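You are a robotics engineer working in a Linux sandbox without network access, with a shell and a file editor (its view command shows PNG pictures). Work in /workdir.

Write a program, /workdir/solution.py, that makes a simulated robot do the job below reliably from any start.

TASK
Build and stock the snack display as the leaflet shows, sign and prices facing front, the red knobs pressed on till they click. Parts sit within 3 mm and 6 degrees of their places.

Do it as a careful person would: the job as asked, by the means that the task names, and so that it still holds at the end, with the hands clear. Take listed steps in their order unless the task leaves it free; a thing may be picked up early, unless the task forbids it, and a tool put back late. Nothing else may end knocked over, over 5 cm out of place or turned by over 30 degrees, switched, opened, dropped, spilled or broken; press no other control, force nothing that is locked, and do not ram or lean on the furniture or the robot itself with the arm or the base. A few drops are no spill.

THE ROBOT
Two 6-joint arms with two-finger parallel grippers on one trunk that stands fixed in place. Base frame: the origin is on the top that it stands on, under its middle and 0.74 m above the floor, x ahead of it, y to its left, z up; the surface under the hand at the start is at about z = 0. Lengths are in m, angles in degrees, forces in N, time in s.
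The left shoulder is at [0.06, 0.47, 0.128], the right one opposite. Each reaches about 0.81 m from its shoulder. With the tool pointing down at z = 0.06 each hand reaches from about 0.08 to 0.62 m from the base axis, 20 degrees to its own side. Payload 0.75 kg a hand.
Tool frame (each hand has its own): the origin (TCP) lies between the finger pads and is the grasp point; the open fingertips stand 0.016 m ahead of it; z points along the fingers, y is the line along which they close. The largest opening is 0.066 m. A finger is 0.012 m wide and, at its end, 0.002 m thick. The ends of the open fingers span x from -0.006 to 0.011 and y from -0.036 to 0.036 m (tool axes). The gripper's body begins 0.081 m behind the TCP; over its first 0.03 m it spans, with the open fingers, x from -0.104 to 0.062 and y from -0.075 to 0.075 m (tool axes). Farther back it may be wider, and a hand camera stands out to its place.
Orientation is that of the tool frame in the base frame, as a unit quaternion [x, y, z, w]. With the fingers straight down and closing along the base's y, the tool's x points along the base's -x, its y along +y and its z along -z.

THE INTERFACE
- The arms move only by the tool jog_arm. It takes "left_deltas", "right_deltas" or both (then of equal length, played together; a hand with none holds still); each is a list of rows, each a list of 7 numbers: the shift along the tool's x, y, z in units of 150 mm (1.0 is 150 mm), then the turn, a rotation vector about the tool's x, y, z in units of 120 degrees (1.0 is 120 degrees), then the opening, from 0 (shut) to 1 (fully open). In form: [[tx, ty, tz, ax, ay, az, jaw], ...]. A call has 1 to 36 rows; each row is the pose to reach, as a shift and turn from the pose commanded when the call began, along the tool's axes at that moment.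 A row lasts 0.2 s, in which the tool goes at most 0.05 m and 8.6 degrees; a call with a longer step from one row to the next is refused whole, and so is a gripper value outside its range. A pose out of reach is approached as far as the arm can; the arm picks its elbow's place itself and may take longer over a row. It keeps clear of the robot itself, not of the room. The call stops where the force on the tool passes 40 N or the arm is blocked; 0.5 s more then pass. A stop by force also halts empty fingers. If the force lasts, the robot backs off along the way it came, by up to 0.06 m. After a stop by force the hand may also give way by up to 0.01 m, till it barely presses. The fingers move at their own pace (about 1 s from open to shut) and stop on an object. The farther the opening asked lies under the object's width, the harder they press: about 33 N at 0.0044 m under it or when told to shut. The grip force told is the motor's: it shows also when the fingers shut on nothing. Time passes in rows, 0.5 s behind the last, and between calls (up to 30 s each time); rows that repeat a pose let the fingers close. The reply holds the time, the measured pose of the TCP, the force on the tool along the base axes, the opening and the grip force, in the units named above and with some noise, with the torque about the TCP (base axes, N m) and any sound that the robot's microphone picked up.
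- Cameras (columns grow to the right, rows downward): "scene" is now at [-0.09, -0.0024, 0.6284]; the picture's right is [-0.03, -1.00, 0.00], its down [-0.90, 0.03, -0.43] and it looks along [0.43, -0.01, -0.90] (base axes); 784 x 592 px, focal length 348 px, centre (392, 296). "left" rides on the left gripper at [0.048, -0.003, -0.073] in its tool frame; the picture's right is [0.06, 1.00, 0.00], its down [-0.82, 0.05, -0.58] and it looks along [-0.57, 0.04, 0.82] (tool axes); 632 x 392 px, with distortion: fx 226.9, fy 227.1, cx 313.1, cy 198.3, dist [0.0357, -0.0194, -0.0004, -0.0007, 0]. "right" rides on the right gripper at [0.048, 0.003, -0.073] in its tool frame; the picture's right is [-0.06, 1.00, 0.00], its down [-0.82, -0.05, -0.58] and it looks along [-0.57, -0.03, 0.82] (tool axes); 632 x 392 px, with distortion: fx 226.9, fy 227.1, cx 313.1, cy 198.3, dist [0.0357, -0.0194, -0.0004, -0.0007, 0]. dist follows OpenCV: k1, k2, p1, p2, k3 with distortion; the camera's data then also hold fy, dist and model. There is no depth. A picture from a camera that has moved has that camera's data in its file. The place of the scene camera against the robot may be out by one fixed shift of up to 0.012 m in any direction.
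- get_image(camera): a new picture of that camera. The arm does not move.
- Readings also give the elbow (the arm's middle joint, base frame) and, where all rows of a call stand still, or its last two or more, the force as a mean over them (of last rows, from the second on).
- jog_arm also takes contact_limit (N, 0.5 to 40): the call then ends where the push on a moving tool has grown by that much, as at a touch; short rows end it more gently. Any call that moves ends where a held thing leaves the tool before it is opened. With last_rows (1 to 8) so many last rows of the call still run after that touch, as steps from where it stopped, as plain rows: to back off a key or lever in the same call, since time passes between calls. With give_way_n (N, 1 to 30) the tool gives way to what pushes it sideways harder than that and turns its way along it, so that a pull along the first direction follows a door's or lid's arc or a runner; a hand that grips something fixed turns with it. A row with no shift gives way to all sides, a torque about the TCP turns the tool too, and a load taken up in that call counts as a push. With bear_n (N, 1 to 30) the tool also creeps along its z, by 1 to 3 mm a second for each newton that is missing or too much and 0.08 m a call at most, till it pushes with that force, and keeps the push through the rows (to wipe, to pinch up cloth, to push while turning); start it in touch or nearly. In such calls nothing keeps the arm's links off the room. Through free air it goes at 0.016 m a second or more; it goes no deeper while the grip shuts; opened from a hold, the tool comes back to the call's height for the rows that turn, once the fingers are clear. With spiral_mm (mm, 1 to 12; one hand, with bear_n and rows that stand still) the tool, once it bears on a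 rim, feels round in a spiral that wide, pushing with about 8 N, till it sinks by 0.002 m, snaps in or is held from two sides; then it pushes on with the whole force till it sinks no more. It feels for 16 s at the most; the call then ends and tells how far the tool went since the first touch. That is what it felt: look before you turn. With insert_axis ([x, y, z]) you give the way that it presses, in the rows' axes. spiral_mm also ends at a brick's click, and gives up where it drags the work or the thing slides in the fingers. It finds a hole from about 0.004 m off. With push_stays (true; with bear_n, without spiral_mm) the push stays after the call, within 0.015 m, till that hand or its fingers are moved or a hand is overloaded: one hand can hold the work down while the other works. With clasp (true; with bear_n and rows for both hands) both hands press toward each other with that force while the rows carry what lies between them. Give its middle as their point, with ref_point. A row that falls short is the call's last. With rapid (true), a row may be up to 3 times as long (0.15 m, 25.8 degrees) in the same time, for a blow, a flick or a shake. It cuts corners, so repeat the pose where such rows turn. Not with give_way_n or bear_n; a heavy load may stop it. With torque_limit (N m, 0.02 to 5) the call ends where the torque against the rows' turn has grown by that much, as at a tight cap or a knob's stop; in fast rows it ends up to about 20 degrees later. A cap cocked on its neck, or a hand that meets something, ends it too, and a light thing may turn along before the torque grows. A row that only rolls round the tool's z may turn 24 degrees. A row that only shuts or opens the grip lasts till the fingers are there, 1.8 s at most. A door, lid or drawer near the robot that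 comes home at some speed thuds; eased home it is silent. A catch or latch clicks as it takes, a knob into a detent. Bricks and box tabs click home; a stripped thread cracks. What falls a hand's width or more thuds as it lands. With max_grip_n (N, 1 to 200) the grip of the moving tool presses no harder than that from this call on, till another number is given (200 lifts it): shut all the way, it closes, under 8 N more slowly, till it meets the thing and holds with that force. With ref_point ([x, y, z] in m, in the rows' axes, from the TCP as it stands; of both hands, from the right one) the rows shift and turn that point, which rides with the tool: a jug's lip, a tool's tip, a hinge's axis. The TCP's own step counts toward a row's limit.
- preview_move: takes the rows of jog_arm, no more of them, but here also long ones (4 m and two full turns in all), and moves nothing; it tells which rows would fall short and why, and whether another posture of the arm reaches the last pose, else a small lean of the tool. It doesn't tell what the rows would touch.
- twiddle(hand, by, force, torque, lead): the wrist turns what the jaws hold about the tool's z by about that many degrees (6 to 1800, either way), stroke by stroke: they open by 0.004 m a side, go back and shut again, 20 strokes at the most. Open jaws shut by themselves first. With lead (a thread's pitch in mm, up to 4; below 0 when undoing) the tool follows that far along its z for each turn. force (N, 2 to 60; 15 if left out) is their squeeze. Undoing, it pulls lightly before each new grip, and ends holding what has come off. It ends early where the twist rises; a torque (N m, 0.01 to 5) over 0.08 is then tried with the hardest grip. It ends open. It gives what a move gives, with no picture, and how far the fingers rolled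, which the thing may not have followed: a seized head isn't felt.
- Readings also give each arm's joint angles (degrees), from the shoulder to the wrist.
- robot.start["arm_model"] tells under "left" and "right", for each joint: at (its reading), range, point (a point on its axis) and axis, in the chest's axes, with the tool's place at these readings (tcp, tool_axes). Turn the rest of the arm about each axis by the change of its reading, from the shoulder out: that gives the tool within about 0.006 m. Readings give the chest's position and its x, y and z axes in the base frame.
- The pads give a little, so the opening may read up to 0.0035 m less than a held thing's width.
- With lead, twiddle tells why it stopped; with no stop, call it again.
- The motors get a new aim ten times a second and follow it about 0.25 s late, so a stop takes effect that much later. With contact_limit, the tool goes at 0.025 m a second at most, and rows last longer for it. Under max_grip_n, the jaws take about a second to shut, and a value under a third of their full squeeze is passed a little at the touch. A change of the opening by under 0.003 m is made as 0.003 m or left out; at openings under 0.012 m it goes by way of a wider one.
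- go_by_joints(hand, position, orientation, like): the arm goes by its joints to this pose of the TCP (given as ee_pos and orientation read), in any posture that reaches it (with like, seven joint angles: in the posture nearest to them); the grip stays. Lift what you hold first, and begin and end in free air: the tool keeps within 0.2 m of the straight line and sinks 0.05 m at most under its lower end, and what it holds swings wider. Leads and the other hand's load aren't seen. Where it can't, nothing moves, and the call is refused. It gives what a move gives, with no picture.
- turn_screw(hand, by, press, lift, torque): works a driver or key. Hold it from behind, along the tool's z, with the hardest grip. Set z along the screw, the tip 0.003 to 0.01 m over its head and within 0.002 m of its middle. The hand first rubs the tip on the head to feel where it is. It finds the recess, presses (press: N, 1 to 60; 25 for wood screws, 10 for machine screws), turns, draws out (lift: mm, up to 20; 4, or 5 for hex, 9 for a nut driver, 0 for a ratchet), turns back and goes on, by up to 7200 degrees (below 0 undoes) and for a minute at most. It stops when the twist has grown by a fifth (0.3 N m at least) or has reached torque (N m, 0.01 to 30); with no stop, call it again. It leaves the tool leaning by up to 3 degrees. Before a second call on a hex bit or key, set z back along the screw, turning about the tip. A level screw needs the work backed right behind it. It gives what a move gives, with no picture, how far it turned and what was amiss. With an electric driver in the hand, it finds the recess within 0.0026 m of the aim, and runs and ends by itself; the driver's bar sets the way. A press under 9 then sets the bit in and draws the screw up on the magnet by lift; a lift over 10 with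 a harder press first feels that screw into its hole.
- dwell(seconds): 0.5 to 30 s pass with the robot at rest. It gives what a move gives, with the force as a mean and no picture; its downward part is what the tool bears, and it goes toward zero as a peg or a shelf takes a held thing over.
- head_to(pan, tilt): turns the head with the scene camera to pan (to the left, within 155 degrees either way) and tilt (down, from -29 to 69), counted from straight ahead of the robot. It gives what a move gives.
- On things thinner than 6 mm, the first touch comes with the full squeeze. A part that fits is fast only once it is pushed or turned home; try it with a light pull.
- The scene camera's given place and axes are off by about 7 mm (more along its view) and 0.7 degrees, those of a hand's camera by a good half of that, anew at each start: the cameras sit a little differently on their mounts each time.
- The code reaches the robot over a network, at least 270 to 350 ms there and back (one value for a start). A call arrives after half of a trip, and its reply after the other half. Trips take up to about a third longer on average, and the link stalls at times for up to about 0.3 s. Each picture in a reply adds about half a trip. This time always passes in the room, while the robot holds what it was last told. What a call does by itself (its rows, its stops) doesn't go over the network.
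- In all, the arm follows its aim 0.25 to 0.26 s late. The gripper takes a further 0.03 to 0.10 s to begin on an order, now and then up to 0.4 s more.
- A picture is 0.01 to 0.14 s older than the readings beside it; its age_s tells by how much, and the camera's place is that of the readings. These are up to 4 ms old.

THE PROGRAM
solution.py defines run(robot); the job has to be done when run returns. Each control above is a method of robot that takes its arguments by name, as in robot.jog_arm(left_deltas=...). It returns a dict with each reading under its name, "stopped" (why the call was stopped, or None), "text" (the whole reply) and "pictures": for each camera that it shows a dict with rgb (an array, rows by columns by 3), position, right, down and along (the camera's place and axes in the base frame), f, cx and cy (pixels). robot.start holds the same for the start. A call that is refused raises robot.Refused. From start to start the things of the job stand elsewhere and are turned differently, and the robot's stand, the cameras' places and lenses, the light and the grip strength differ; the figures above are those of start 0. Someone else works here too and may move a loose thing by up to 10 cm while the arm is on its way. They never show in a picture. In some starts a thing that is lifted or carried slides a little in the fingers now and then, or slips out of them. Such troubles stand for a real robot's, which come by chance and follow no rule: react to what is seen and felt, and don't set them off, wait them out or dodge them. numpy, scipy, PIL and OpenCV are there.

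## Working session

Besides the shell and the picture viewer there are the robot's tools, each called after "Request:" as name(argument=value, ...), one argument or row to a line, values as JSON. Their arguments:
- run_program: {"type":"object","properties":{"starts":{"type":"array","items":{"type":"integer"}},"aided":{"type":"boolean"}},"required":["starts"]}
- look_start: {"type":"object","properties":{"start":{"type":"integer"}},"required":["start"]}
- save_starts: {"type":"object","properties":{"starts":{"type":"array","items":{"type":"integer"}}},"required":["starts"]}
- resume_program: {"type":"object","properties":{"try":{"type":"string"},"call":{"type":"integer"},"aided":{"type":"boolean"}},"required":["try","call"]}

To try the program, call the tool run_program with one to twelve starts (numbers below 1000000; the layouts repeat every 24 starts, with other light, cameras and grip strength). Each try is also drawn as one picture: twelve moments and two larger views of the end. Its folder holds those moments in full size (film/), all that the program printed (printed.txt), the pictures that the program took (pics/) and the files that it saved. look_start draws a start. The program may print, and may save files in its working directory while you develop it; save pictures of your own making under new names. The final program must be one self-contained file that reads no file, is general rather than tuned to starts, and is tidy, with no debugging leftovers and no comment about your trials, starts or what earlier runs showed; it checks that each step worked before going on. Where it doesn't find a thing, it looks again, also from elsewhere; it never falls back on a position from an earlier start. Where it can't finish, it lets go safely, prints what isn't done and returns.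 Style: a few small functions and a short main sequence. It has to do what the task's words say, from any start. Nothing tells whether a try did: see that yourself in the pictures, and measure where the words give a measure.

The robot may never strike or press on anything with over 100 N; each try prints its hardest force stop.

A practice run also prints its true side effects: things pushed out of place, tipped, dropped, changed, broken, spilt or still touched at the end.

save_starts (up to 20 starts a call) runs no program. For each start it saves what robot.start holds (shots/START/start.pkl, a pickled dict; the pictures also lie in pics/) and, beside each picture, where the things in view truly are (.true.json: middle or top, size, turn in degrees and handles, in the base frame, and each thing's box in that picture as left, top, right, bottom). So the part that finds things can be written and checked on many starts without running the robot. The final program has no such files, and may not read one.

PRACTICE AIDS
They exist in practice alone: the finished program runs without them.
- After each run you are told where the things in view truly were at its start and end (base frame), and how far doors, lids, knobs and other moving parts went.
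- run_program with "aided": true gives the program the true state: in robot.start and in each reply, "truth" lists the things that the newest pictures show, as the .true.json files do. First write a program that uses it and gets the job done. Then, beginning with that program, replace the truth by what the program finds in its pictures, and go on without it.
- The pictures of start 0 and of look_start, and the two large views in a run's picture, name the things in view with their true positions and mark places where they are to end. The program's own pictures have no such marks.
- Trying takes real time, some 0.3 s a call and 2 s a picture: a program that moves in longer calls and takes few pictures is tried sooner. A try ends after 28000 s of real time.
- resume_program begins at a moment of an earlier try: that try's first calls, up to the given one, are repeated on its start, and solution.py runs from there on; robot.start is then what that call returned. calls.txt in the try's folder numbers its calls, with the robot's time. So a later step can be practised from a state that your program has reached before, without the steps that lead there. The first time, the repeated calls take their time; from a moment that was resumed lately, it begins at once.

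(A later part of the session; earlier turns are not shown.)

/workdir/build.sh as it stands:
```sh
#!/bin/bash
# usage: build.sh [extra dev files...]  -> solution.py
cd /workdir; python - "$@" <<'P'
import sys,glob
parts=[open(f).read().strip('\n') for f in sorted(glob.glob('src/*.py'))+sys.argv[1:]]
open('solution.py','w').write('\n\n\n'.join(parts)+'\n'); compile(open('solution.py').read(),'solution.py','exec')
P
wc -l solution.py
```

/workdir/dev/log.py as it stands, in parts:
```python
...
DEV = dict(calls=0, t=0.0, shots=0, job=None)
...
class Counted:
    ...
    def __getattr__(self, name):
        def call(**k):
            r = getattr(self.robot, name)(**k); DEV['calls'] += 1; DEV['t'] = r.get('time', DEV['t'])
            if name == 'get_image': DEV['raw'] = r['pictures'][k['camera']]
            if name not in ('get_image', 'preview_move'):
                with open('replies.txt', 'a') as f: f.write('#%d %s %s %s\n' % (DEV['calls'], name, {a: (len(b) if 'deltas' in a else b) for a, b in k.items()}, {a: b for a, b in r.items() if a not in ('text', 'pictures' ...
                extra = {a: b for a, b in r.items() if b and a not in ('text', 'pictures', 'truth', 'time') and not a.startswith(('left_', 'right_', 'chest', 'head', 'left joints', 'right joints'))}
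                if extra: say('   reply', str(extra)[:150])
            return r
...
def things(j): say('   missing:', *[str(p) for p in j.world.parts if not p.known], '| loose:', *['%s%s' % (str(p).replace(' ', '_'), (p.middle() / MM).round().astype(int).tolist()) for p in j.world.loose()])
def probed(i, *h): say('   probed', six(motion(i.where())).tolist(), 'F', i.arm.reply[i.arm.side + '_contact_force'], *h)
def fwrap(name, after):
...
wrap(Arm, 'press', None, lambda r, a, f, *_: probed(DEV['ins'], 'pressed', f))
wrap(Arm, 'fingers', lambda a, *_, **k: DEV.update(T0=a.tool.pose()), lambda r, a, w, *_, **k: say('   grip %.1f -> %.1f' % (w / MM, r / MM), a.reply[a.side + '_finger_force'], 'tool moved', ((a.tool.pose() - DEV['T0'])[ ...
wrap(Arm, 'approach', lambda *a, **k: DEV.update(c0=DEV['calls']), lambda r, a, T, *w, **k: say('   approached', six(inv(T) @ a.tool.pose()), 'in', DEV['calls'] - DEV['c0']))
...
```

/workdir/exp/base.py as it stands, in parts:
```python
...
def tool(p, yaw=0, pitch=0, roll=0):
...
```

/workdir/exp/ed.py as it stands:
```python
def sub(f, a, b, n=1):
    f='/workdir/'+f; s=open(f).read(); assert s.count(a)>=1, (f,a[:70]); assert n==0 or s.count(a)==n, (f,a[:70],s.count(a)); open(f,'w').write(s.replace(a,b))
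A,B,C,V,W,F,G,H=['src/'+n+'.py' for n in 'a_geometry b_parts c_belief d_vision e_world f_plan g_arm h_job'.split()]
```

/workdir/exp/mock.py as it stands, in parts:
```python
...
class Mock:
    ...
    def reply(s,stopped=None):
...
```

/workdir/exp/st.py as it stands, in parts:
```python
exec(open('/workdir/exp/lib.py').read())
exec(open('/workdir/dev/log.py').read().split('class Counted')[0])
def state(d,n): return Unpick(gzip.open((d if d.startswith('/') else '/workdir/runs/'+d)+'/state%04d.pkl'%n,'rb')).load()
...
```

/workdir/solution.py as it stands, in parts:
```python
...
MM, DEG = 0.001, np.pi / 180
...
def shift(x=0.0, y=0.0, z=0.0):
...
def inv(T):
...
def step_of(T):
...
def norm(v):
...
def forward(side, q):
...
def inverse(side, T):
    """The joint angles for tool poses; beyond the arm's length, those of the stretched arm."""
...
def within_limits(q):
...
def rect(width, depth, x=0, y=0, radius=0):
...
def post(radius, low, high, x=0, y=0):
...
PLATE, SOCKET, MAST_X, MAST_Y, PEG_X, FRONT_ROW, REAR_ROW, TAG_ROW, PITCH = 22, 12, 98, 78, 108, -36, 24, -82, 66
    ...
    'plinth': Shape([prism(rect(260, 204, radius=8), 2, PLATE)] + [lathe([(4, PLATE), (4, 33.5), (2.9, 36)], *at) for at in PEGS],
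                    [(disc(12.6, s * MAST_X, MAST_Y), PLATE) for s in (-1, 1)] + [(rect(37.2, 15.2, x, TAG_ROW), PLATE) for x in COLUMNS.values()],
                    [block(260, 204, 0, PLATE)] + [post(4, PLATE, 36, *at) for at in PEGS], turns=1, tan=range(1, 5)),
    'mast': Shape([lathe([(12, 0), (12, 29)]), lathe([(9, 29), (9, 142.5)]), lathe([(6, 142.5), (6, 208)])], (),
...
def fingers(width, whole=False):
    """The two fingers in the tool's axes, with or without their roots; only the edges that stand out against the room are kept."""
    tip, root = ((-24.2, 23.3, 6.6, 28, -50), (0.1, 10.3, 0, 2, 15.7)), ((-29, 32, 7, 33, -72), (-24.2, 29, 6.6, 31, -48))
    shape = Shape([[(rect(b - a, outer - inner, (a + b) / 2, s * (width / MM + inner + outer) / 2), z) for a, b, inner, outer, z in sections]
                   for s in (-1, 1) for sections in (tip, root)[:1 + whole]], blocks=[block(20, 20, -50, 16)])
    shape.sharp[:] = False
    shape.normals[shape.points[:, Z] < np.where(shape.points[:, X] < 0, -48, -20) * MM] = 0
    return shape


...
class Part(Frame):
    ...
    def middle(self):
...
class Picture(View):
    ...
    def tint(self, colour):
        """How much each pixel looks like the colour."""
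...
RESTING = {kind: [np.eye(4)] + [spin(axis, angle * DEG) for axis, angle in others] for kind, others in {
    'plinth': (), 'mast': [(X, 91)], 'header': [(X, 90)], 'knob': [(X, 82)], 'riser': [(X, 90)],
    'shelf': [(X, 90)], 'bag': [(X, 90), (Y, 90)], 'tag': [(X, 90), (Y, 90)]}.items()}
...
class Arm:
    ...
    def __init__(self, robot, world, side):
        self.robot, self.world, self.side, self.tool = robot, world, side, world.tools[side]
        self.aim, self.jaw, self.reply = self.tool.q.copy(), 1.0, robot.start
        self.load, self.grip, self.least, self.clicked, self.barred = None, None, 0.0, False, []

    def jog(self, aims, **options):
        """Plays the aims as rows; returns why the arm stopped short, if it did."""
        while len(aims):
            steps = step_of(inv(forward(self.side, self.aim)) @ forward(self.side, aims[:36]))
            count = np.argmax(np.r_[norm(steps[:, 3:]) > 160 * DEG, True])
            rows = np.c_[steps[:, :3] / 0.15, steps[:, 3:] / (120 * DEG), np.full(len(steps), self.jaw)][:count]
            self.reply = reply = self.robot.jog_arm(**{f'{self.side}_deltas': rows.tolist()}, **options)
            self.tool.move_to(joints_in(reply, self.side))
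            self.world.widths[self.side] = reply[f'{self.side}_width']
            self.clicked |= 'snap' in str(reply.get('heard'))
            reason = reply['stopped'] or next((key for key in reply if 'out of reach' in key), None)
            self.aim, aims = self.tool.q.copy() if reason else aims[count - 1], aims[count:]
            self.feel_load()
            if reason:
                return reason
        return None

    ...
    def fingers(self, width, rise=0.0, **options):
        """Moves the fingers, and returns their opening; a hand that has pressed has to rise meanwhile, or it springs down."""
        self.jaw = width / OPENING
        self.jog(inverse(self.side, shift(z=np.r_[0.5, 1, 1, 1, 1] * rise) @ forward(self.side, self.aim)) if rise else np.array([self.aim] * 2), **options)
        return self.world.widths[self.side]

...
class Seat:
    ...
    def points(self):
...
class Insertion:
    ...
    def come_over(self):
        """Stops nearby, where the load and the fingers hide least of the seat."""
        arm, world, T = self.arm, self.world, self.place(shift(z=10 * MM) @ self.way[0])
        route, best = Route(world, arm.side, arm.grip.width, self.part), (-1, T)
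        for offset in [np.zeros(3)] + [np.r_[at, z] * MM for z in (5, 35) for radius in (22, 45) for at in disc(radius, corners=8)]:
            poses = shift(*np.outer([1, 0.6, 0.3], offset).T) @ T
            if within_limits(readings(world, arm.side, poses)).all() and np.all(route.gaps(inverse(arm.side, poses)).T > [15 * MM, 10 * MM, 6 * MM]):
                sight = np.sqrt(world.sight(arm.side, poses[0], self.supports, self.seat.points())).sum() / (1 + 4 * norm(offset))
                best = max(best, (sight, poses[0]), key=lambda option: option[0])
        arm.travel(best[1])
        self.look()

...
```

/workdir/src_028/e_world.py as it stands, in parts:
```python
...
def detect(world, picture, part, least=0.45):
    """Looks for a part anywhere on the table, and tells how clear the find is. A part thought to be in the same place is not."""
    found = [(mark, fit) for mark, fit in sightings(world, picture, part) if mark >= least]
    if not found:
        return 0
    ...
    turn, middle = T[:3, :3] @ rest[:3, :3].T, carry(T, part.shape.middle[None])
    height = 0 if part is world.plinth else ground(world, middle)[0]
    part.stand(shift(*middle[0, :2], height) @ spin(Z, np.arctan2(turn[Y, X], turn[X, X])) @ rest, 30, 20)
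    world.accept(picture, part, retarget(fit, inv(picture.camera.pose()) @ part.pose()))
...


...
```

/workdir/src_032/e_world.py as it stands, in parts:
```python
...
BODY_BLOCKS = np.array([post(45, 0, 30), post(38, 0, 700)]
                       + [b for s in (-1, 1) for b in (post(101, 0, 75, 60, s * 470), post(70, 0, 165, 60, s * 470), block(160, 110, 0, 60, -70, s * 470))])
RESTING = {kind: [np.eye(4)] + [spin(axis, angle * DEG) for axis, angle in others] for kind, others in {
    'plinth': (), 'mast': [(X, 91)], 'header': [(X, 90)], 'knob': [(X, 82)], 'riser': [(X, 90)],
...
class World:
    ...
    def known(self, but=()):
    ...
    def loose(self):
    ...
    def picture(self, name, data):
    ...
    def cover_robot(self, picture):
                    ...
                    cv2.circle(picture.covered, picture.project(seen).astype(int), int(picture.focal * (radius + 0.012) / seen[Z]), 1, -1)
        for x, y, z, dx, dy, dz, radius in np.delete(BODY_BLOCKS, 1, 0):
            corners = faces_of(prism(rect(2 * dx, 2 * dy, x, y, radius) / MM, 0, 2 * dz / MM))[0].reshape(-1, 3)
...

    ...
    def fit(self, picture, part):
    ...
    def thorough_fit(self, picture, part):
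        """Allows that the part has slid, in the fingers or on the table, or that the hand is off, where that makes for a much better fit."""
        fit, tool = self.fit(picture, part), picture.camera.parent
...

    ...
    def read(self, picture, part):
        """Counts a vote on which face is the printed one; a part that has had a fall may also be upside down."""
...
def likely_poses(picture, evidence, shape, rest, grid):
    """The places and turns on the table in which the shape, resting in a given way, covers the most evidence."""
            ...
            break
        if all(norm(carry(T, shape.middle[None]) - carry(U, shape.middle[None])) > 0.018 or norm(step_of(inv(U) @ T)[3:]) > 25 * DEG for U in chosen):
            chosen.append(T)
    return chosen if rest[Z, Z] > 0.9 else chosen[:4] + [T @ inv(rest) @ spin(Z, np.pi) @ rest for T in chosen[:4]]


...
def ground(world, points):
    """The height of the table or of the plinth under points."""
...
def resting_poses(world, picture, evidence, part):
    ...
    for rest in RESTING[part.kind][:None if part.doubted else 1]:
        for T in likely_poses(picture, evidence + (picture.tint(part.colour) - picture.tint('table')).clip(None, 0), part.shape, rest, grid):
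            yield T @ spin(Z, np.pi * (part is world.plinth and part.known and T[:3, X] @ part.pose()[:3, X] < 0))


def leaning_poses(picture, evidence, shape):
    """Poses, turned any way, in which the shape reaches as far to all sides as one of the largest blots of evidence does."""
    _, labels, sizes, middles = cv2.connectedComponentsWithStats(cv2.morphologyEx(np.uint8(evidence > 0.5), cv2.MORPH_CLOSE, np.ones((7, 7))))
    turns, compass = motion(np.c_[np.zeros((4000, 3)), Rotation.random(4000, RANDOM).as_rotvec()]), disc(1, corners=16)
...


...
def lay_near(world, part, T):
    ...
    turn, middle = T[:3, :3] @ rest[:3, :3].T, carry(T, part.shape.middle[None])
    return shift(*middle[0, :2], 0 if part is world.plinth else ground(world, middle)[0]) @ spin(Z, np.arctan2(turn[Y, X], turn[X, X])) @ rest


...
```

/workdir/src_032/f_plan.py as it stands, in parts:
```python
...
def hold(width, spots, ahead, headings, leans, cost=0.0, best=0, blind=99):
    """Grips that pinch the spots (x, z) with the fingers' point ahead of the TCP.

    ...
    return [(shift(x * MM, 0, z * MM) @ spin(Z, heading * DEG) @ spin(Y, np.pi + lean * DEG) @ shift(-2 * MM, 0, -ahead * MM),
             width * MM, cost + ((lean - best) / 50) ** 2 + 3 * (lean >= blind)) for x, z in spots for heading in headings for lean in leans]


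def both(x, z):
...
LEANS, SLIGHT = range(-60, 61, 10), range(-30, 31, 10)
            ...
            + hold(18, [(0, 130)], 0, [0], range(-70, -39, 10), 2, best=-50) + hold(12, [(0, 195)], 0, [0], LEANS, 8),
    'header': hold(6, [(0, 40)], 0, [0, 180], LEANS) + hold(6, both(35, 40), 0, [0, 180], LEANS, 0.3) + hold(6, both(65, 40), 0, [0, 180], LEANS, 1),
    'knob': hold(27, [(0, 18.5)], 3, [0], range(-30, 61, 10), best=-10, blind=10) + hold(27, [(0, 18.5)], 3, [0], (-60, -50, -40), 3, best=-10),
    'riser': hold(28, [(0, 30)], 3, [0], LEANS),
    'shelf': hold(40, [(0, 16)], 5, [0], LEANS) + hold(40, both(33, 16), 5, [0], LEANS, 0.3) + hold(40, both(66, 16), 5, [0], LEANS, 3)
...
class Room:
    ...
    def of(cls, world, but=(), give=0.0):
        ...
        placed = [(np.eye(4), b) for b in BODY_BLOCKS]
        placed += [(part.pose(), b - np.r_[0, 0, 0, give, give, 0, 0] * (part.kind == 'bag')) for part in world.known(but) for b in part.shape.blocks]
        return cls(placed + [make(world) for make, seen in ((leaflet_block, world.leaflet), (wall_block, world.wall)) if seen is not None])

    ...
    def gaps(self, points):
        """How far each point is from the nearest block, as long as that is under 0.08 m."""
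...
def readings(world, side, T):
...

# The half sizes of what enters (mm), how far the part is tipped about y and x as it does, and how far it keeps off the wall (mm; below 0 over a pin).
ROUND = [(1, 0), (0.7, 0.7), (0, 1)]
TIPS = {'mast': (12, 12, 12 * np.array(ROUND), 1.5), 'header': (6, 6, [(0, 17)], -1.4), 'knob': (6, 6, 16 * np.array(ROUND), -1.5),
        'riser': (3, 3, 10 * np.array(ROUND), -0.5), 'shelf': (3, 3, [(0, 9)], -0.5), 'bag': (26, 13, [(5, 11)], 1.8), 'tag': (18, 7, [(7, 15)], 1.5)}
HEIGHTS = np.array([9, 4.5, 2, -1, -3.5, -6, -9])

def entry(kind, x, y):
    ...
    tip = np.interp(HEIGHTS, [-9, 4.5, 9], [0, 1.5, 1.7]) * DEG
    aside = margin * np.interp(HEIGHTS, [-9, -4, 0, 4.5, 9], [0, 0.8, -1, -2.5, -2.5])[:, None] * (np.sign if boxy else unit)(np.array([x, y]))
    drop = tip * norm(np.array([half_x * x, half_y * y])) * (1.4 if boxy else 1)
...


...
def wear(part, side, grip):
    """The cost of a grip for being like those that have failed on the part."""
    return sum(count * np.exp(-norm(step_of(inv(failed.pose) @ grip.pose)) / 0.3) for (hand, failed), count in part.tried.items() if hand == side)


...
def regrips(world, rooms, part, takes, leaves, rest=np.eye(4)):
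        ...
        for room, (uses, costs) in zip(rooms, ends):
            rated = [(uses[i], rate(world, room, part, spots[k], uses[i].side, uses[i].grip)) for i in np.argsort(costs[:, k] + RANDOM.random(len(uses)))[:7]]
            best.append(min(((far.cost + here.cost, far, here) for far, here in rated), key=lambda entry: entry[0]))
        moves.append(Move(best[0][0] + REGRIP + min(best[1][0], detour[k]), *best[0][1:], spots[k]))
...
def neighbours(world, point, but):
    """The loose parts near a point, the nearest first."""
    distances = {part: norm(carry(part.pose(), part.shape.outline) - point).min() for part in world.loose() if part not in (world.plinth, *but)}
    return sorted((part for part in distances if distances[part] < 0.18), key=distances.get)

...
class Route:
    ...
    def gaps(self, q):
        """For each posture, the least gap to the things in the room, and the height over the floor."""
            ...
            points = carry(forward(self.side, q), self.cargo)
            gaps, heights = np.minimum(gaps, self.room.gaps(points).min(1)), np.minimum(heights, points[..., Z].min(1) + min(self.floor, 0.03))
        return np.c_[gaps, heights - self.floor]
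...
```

```bash
cd /workdir && python - <<'P'
exec(open('/workdir/exp/ed.py').read())
sub(B, "for s in (-1, 1)] + [(rect(37.2, 15.2, x, TAG_ROW), PLATE)", "for s in (-1, 1)]\n                    + [(rect(37.2, 15.2, x, TAG_ROW), PLATE)")
sub(B, "inner + outer) / 2), z) for a, b, inner, outer, z in sections]", "inner + outer) / 2), z)\n                    for a, b, inner, outer, z in sections]")
sub(W, "for s in (-1, 1) for b in (post(101, 0, 75, 60, s * 470)", "for s in (-1, 1)\n                          for b in (post(101, 0, 75, 60, s * 470)")
sub(W, '"""Allows that the part has slid, in the fingers or on the table, or that the hand is off, where that makes for a much better fit."""', '"""Allows that the part has slid, in the fingers or on the table, or that the hand is off, where that fits much better."""')
sub(W, "> 0.018 or norm(step_of(inv(U) @ T)[3:]) > 25 * DEG for U in chosen):", "> 0.018\n               or norm(step_of(inv(U) @ T)[3:]) > 25 * DEG for U in chosen):")
sub(W, "        for T in likely_poses(picture, evidence + (picture.tint(part.colour) - picture.tint('table')).clip(None, 0), part.shape, rest, grid):",
 "        against = (picture.tint(part.colour) - picture.tint('table')).clip(None, 0)\n        for T in likely_poses(picture, evidence + against, part.shape, rest, grid):")
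sub(W, "    _, labels, sizes, middles = cv2.connectedComponentsWithStats(cv2.morphologyEx(np.uint8(evidence > 0.5), cv2.MORPH_CLOSE, np.ones((7, 7))))",
 "    patches = cv2.morphologyEx(np.uint8(evidence > 0.5), cv2.MORPH_CLOSE, np.ones((7, 7)))\n    _, labels, sizes, middles = cv2.connectedComponentsWithStats(patches)")
sub(W, "    return shift(*middle[0, :2], 0 if part is world.plinth else ground(world, middle)[0]) @ spin", "    height = 0 if part is world.plinth else ground(world, middle)[0]\n    return shift(*middle[0, :2], height) @ spin")
sub(W, "for x, y, z, dx, dy, dz, radius in np.delete", "for x, y, _, dx, dy, dz, radius in np.delete")
sub(F, "3 * (lean >= blind)) for x, z in spots", "3 * (lean >= blind))\n            for x, z in spots")
sub(F, "LEANS, 0.3) + hold(6, both(65, 40), 0, [0, 180], LEANS, 1),", "LEANS, 0.3)\n    + hold(6, both(65, 40), 0, [0, 180], LEANS, 1),")
sub(F, "best=-10, blind=10) + hold(27,", "best=-10, blind=10)\n    + hold(27,")
sub(F, "(part.kind == 'bag')) for part in world.known(but) for b in part.shape.blocks]", "(part.kind == 'bag'))\n                   for part in world.known(but) for b in part.shape.blocks]")
sub(F, "as it does, and how far it keeps off the wall (mm;", "as it does,\n# and how far it keeps off the wall (mm;")
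sub(F, "[(0, 9)], -0.5), 'bag': (26, 13", "[(0, 9)], -0.5),\n        'bag': (26, 13")
sub(F, "    aside = margin * np.interp(HEIGHTS, [-9, -4, 0, 4.5, 9], [0, 0.8, -1, -2.5, -2.5])[:, None] * (np.sign if boxy else unit)(np.array([x, y]))",
  "    way = (np.sign if boxy else unit)(np.array([x, y]))\n    aside = margin * np.interp(HEIGHTS, [-9, -4, 0, 4.5, 9], [0, 0.8, -1, -2.5, -2.5])[:, None] * way")
sub(F, "/ 0.3) for (hand, failed), count", "/ 0.3)\n               for (hand, failed), count")
sub(F, "uses[i].side, uses[i].grip)) for i in np.argsort", "uses[i].side, uses[i].grip))\n                     for i in np.argsort")
sub(F, "- point).min() for part in world.loose()", "- point).min()\n                 for part in world.loose()")
sub(F, "            gaps, heights = np.minimum(gaps, self.room.gaps(points).min(1)), np.minimum(heights, points[..., Z].min(1) + min(self.floor, 0.03))",
 "            gaps = np.minimum(gaps, self.room.gaps(points).min(1))\n            heights = np.minimum(heights, points[..., Z].min(1) + min(self.floor, 0.03))")
sub(G, "        self.jog(inverse(self.side, shift(z=np.r_[0.5, 1, 1, 1, 1] * rise) @ forward(self.side, self.aim)) if rise else np.array([self.aim] * 2), **options)",
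 "        rising = shift(z=np.r_[0.5, 1, 1, 1, 1] * rise) @ forward(self.side, self.aim)\n        self.jog(inverse(self.side, rising) if rise else np.array([self.aim] * 2), **options)")
sub(H, "            if within_limits(readings(world, arm.side, poses)).all() and np.all(route", "            reached = within_limits(readings(world, arm.side, poses)).all()\n            if reached and np.all(route")
sub(G, "self.aim, self.jaw, self.reply = self.tool.q.copy(), 1.0, robot.start", "self.aim, self.jaw = self.tool.q.copy(), 1.0")
sub(G, "self.reply = reply = self.robot", "reply = self.robot")
s=open('dev/log.py').read()
s=s.replace("i.arm.reply[i.arm.side + '_contact_force']", "DEV['last'][i.arm.side + '_contact_force']").replace("a.reply[a.side + '_finger_force']", "DEV['last'][a.side + '_finger_force']")
s=s.replace("            if name == 'get_image': DEV['raw']", "            if name == 'jog_arm': DEV['last'] = r\n            if name == 'get_image': DEV['raw']")
open('dev/log.py','w').write(s)
P
diff -r src_032 src | head -150; sed -n 318,352p src/e_world.py; sed -n 168,180p src/f_plan.py; ./build.sh; python -m pyflakes solution.py 2>&1 | head
```

```text
diff -r src_032/b_parts.py src/b_parts.py
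95c95,96
<                     [(disc(12.6, s * MAST_X, MAST_Y), PLATE) for s in (-1, 1)] + [(rect(37.2, 15.2, x, TAG_ROW), PLATE) for x in COLUMNS.values()],
---
>                     [(disc(12.6, s * MAST_X, MAST_Y), PLATE) for s in (-1, 1)]
>                     + [(rect(37.2, 15.2, x, TAG_ROW), PLATE) for x in COLUMNS.values()],
118c119,120
<     shape = Shape([[(rect(b - a, outer - inner, (a + b) / 2, s * (width / MM + inner + outer) / 2), z) for a, b, inner, outer, z in sections]
---
>     shape = Shape([[(rect(b - a, outer - inner, (a + b) / 2, s * (width / MM + inner + outer) / 2), z)
>                     for a, b, inner, outer, z in sections]
diff -r src_032/e_world.py src/e_world.py
15c15,16
<                        + [b for s in (-1, 1) for b in (post(101, 0, 75, 60, s * 470), post(70, 0, 165, 60, s * 470), block(160, 110, 0, 60, -70, s * 470))])
---
>                        + [b for s in (-1, 1)
>                           for b in (post(101, 0, 75, 60, s * 470), post(70, 0, 165, 60, s * 470), block(160, 110, 0, 60, -70, s * 470))])
105c106
<         for x, y, z, dx, dy, dz, radius in np.delete(BODY_BLOCKS, 1, 0):
---
>         for x, y, _, dx, dy, dz, radius in np.delete(BODY_BLOCKS, 1, 0):
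138c139
<         """Allows that the part has slid, in the fingers or on the table, or that the hand is off, where that makes for a much better fit."""
---
>         """Allows that the part has slid, in the fingers or on the table, or that the hand is off, where that fits much better."""
299c300,301
<         if all(norm(carry(T, shape.middle[None]) - carry(U, shape.middle[None])) > 0.018 or norm(step_of(inv(U) @ T)[3:]) > 25 * DEG for U in chosen):
---
>         if all(norm(carry(T, shape.middle[None]) - carry(U, shape.middle[None])) > 0.018
>                or norm(step_of(inv(U) @ T)[3:]) > 25 * DEG for U in chosen):
337c339,340
<         for T in likely_poses(picture, evidence + (picture.tint(part.colour) - picture.tint('table')).clip(None, 0), part.shape, rest, grid):
---
>         against = (picture.tint(part.colour) - picture.tint('table')).clip(None, 0)
>         for T in likely_poses(picture, evidence + against, part.shape, rest, grid):
343c346,347
<     _, labels, sizes, middles = cv2.connectedComponentsWithStats(cv2.morphologyEx(np.uint8(evidence > 0.5), cv2.MORPH_CLOSE, np.ones((7, 7))))
---
>     patches = cv2.morphologyEx(np.uint8(evidence > 0.5), cv2.MORPH_CLOSE, np.ones((7, 7)))
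>     _, labels, sizes, middles = cv2.connectedComponentsWithStats(patches)
380c384,385
<     return shift(*middle[0, :2], 0 if part is world.plinth else ground(world, middle)[0]) @ spin(Z, np.arctan2(turn[Y, X], turn[X, X])) @ rest
---
>     height = 0 if part is world.plinth else ground(world, middle)[0]
>     return shift(*middle[0, :2], height) @ spin(Z, np.arctan2(turn[Y, X], turn[X, X])) @ rest
diff -r src_032/f_plan.py src/f_plan.py
26c26,27
<              width * MM, cost + ((lean - best) / 50) ** 2 + 3 * (lean >= blind)) for x, z in spots for heading in headings for lean in leans]
---
>              width * MM, cost + ((lean - best) / 50) ** 2 + 3 * (lean >= blind))
>             for x, z in spots for heading in headings for lean in leans]
37,38c38,41
<     'header': hold(6, [(0, 40)], 0, [0, 180], LEANS) + hold(6, both(35, 40), 0, [0, 180], LEANS, 0.3) + hold(6, both(65, 40), 0, [0, 180], LEANS, 1),
<     'knob': hold(27, [(0, 18.5)], 3, [0], range(-30, 61, 10), best=-10, blind=10) + hold(27, [(0, 18.5)], 3, [0], (-60, -50, -40), 3, best=-10),
---
>     'header': hold(6, [(0, 40)], 0, [0, 180], LEANS) + hold(6, both(35, 40), 0, [0, 180], LEANS, 0.3)
>     + hold(6, both(65, 40), 0, [0, 180], LEANS, 1),
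>     'knob': hold(27, [(0, 18.5)], 3, [0], range(-30, 61, 10), best=-10, blind=10)
>     + hold(27, [(0, 18.5)], 3, [0], (-60, -50, -40), 3, best=-10),
75c78,79
<         placed += [(part.pose(), b - np.r_[0, 0, 0, give, give, 0, 0] * (part.kind == 'bag')) for part in world.known(but) for b in part.shape.blocks]
---
>         placed += [(part.pose(), b - np.r_[0, 0, 0, give, give, 0, 0] * (part.kind == 'bag'))
>                    for part in world.known(but) for b in part.shape.blocks]
159c163,164
< # The half sizes of what enters (mm), how far the part is tipped about y and x as it does, and how far it keeps off the wall (mm; below 0 over a pin).
---
> # The half sizes of what enters (mm), how far the part is tipped about y and x as it does,
> # and how far it keeps off the wall (mm; below 0 over a pin).
162c167,168
<         'riser': (3, 3, 10 * np.array(ROUND), -0.5), 'shelf': (3, 3, [(0, 9)], -0.5), 'bag': (26, 13, [(5, 11)], 1.8), 'tag': (18, 7, [(7, 15)], 1.5)}
---
>         'riser': (3, 3, 10 * np.array(ROUND), -0.5), 'shelf': (3, 3, [(0, 9)], -0.5),
>         'bag': (26, 13, [(5, 11)], 1.8), 'tag': (18, 7, [(7, 15)], 1.5)}
171c177,178
<     aside = margin * np.interp(HEIGHTS, [-9, -4, 0, 4.5, 9], [0, 0.8, -1, -2.5, -2.5])[:, None] * (np.sign if boxy else unit)(np.array([x, y]))
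---
>     way = (np.sign if boxy else unit)(np.array([x, y]))
>     aside = margin * np.interp(HEIGHTS, [-9, -4, 0, 4.5, 9], [0, 0.8, -1, -2.5, -2.5])[:, None] * way
210c217,218
<     return sum(count * np.exp(-norm(step_of(inv(failed.pose) @ grip.pose)) / 0.3) for (hand, failed), count in part.tried.items() if hand == side)
---
>     return sum(count * np.exp(-norm(step_of(inv(failed.pose) @ grip.pose)) / 0.3)
>                for (hand, failed), count in part.tried.items() if hand == side)
276c284,285
<             rated = [(uses[i], rate(world, room, part, spots[k], uses[i].side, uses[i].grip)) for i in np.argsort(costs[:, k] + RANDOM.random(len(uses)))[:7]]
---
>             rated = [(uses[i], rate(world, room, part, spots[k], uses[i].side, uses[i].grip))
>                      for i in np.argsort(costs[:, k] + RANDOM.random(len(uses)))[:7]]
318c327,328
<     distances = {part: norm(carry(part.pose(), part.shape.outline) - point).min() for part in world.loose() if part not in (world.plinth, *but)}
---
>     distances = {part: norm(carry(part.pose(), part.shape.outline) - point).min()
>                  for part in world.loose() if part not in (world.plinth, *but)}
378c388,389
<             gaps, heights = np.minimum(gaps, self.room.gaps(points).min(1)), np.minimum(heights, points[..., Z].min(1) + min(self.floor, 0.03))
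---
>             gaps = np.minimum(gaps, self.room.gaps(points).min(1))
>             heights = np.minimum(heights, points[..., Z].min(1) + min(self.floor, 0.03))
diff -r src_032/g_arm.py src/g_arm.py
15c15
<         self.aim, self.jaw, self.reply = self.tool.q.copy(), 1.0, robot.start
---
>         self.aim, self.jaw = self.tool.q.copy(), 1.0
24c24
<             self.reply = reply = self.robot.jog_arm(**{f'{self.side}_deltas': rows.tolist()}, **options)
---
>             reply = self.robot.jog_arm(**{f'{self.side}_deltas': rows.tolist()}, **options)
128c128,129
<         self.jog(inverse(self.side, shift(z=np.r_[0.5, 1, 1, 1, 1] * rise) @ forward(self.side, self.aim)) if rise else np.array([self.aim] * 2), **options)
---
>         rising = shift(z=np.r_[0.5, 1, 1, 1, 1] * rise) @ forward(self.side, self.aim)
>         self.jog(inverse(self.side, rising) if rise else np.array([self.aim] * 2), **options)
diff -r src_032/h_job.py src/h_job.py
163c163,164
<             if within_limits(readings(world, arm.side, poses)).all() and np.all(route.gaps(inverse(arm.side, poses)).T > [15 * MM, 10 * MM, 6 * MM]):
---
>             reached = within_limits(readings(world, arm.side, poses)).all()
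>             if reached and np.all(route.gaps(inverse(arm.side, poses)).T > [15 * MM, 10 * MM, 6 * MM]):

def unexplained(world, picture, part):
    """How much each pixel looks like the part, and is not taken up by another part or by the leaflet's paper."""
    evidence = (picture.tint(part.colour) - picture.tint('table')).clip(0)
    for other in world.known([part]):
        if not part.doubted or part.colour in LOOK_ALIKES.get(other.colour, [other.colour]):
            erase(evidence, picture, other.hulls())
    if world.leaflet and part.colour == 'white':
        T, b = leaflet_block(world)
        erase(evidence, picture, [carry(T, np.array([(x, 0, z) for x in (-b[3], b[3]) for z in (0, 2 * b[5])]))])
    return evidence


def resting_poses(world, picture, evidence, part):
    """Where the part may stand on the table or on the plinth; a doubted part may have tipped over."""
    grid = free_table(world, 0.008 if part is world.plinth else 0.004)
    if part.known and not (part.doubted and picture.camera.parent):
        grid = grid[norm(grid - part.middle() * [1, 1, 0]) < 0.14]
    if part is not world.plinth:
        grid[:, Z] = ground(world, grid)
    for rest in RESTING[part.kind][:None if part.doubted else 1]:
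        against = (picture.tint(part.colour) - picture.tint('table')).clip(None, 0)
        for T in likely_poses(picture, evidence + against, part.shape, rest, grid):
            yield T @ spin(Z, np.pi * (part is world.plinth and part.known and T[:3, X] @ part.pose()[:3, X] < 0))


def leaning_poses(picture, evidence, shape):
    """Poses, turned any way, in which the shape reaches as far to all sides as one of the largest blots of evidence does."""
    patches = cv2.morphologyEx(np.uint8(evidence > 0.5), cv2.MORPH_CLOSE, np.ones((7, 7)))
    _, labels, sizes, middles = cv2.connectedComponentsWithStats(patches)
    turns, compass = motion(np.c_[np.zeros((4000, 3)), Rotation.random(4000, RANDOM).as_rotvec()]), disc(1, corners=16)
    corners = carry(turns, shape.corners[::1 + len(shape.corners) // 120] - shape.middle)
    for blot in 1 + np.argsort(-sizes[1:, -1])[:min(3, np.sum(sizes[1:, -1] > 200))]:
        reach = (np.argwhere(labels == blot)[:, ::-1] @ compass.T).max(0)
        pixels, depths = np.tile(middles[blot], (len(turns), 1)), np.full((len(turns), 1), 0.25)
        'bag': (26, 13, [(5, 11)], 1.8), 'tag': (18, 7, [(7, 15)], 1.5)}
HEIGHTS = np.array([9, 4.5, 2, -1, -3.5, -6, -9])


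def entry(kind, x, y):
    """A way into a seat, as poses over its mouth: the lowest point dips in beside the wall, leans on it, and the part rights itself."""
    half_x, half_y, _, margin = TIPS[kind]
    boxy = kind in ('bag', 'tag')
    tip = np.interp(HEIGHTS, [-9, 4.5, 9], [0, 1.5, 1.7]) * DEG
    way = (np.sign if boxy else unit)(np.array([x, y]))
    aside = margin * np.interp(HEIGHTS, [-9, -4, 0, 4.5, 9], [0, 0.8, -1, -2.5, -2.5])[:, None] * way
    drop = tip * norm(np.array([half_x * x, half_y * y])) * (1.4 if boxy else 1)
    return shift(*aside.T * MM, (HEIGHTS + drop + (kind == 'knob') * (HEIGHTS > -5) * 2) * MM) @ motion(np.outer(tip, [0, 0, 0, -y, x, 0]))
2282 solution.py
python3.13: No module named pyflakes
```

```bash
cd /workdir && python - <<'P'
exec(open('/workdir/exp/ed.py').read())
sub(W, """    for rest in RESTING[part.kind][:None if part.doubted else 1]:
        against = (picture.tint(part.colour) - picture.tint('table')).clip(None, 0)
""", """    against = (picture.tint(part.colour) - picture.tint('table')).clip(None, 0)
    for rest in RESTING[part.kind][:None if part.doubted else 1]:
""")
P
./build.sh && grep -n "open(\|pickle\|truth\|import " solution.py && sed -n 1,30p solution.py && export OMP_NUM_THREADS=1 && (time timeout 560 python -u exp/mock.py 3 2>&1 | tail -15)
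```

```text
2282 solution.py
7:import collections
8:import contextlib
9:import copy
10:import functools
11:import itertools
13:import cv2
14:import numpy as np
15:from scipy.spatial.transform import Rotation
"""Builds and stocks the snack display.

All parts are known solids. Their outlines are fitted to the pictures, and one Kalman filter keeps the
poses of the parts together with the errors of the arms and cameras. Every part is then picked, measured
in the fingers, lined up over its seat, let in and checked, in the order of the leaflet.
"""
import collections
import contextlib
import copy
import functools
import itertools

import cv2
import numpy as np
from scipy.spatial.transform import Rotation

MM, DEG = 0.001, np.pi / 180
X, Y, Z = 0, 1, 2
RANDOM = np.random.default_rng(1)


class Trouble(Exception):
    """A step did not work."""


# ---------------------------------------------------------------- poses (4 x 4, also in stacks)

def spin(axis, angle):
    T = np.zeros(np.shape(angle) + (4, 4)) + np.eye(4)
    i, j = (axis + 1) % 3, (axis + 2) % 3
The display is built and stocked.
MOCK sim 1096 s, 419 calls, 188 pictures, cpu 200 s
header[-0.8, 78.9, 151.0] shelf[0.6, 23.1, 62.0] shelf[0.4, -35.8, 22.0] bag[-64.8, -34.2, 30.0] bag[-64.5, 25.0, 70.0] bag[1.5, -35.1, 30.0] bag[0.3, 25.1, 70.0] bag[65.8, -33.9, 30.0] bag[65.7, 23.9, 70.0] tag[-65.9, -82.4, 10.0] tag[2.7, -80.8, 10.0] tag[66.6, -82.9, 10.0] knob[97.2, 76.7, 208.0] knob[-96.6, 75.9, 208.0] mast[96.8, 77.1, 10.0] mast[-96.9, 76.5, 10.0] riser[108.4, 23.7, 22.0] riser[-107.0, 23.5, 22.0]
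real	3m21.175s
user	3m21.024s
sys	0m1.098s
```

```bash
cd /workdir && cp -r src src_033 && cp solution.py exp/solution_033.py && md5sum solution.py
```

```text
3af3937210434c08da6bb6bdb01b1e22  solution.py
```

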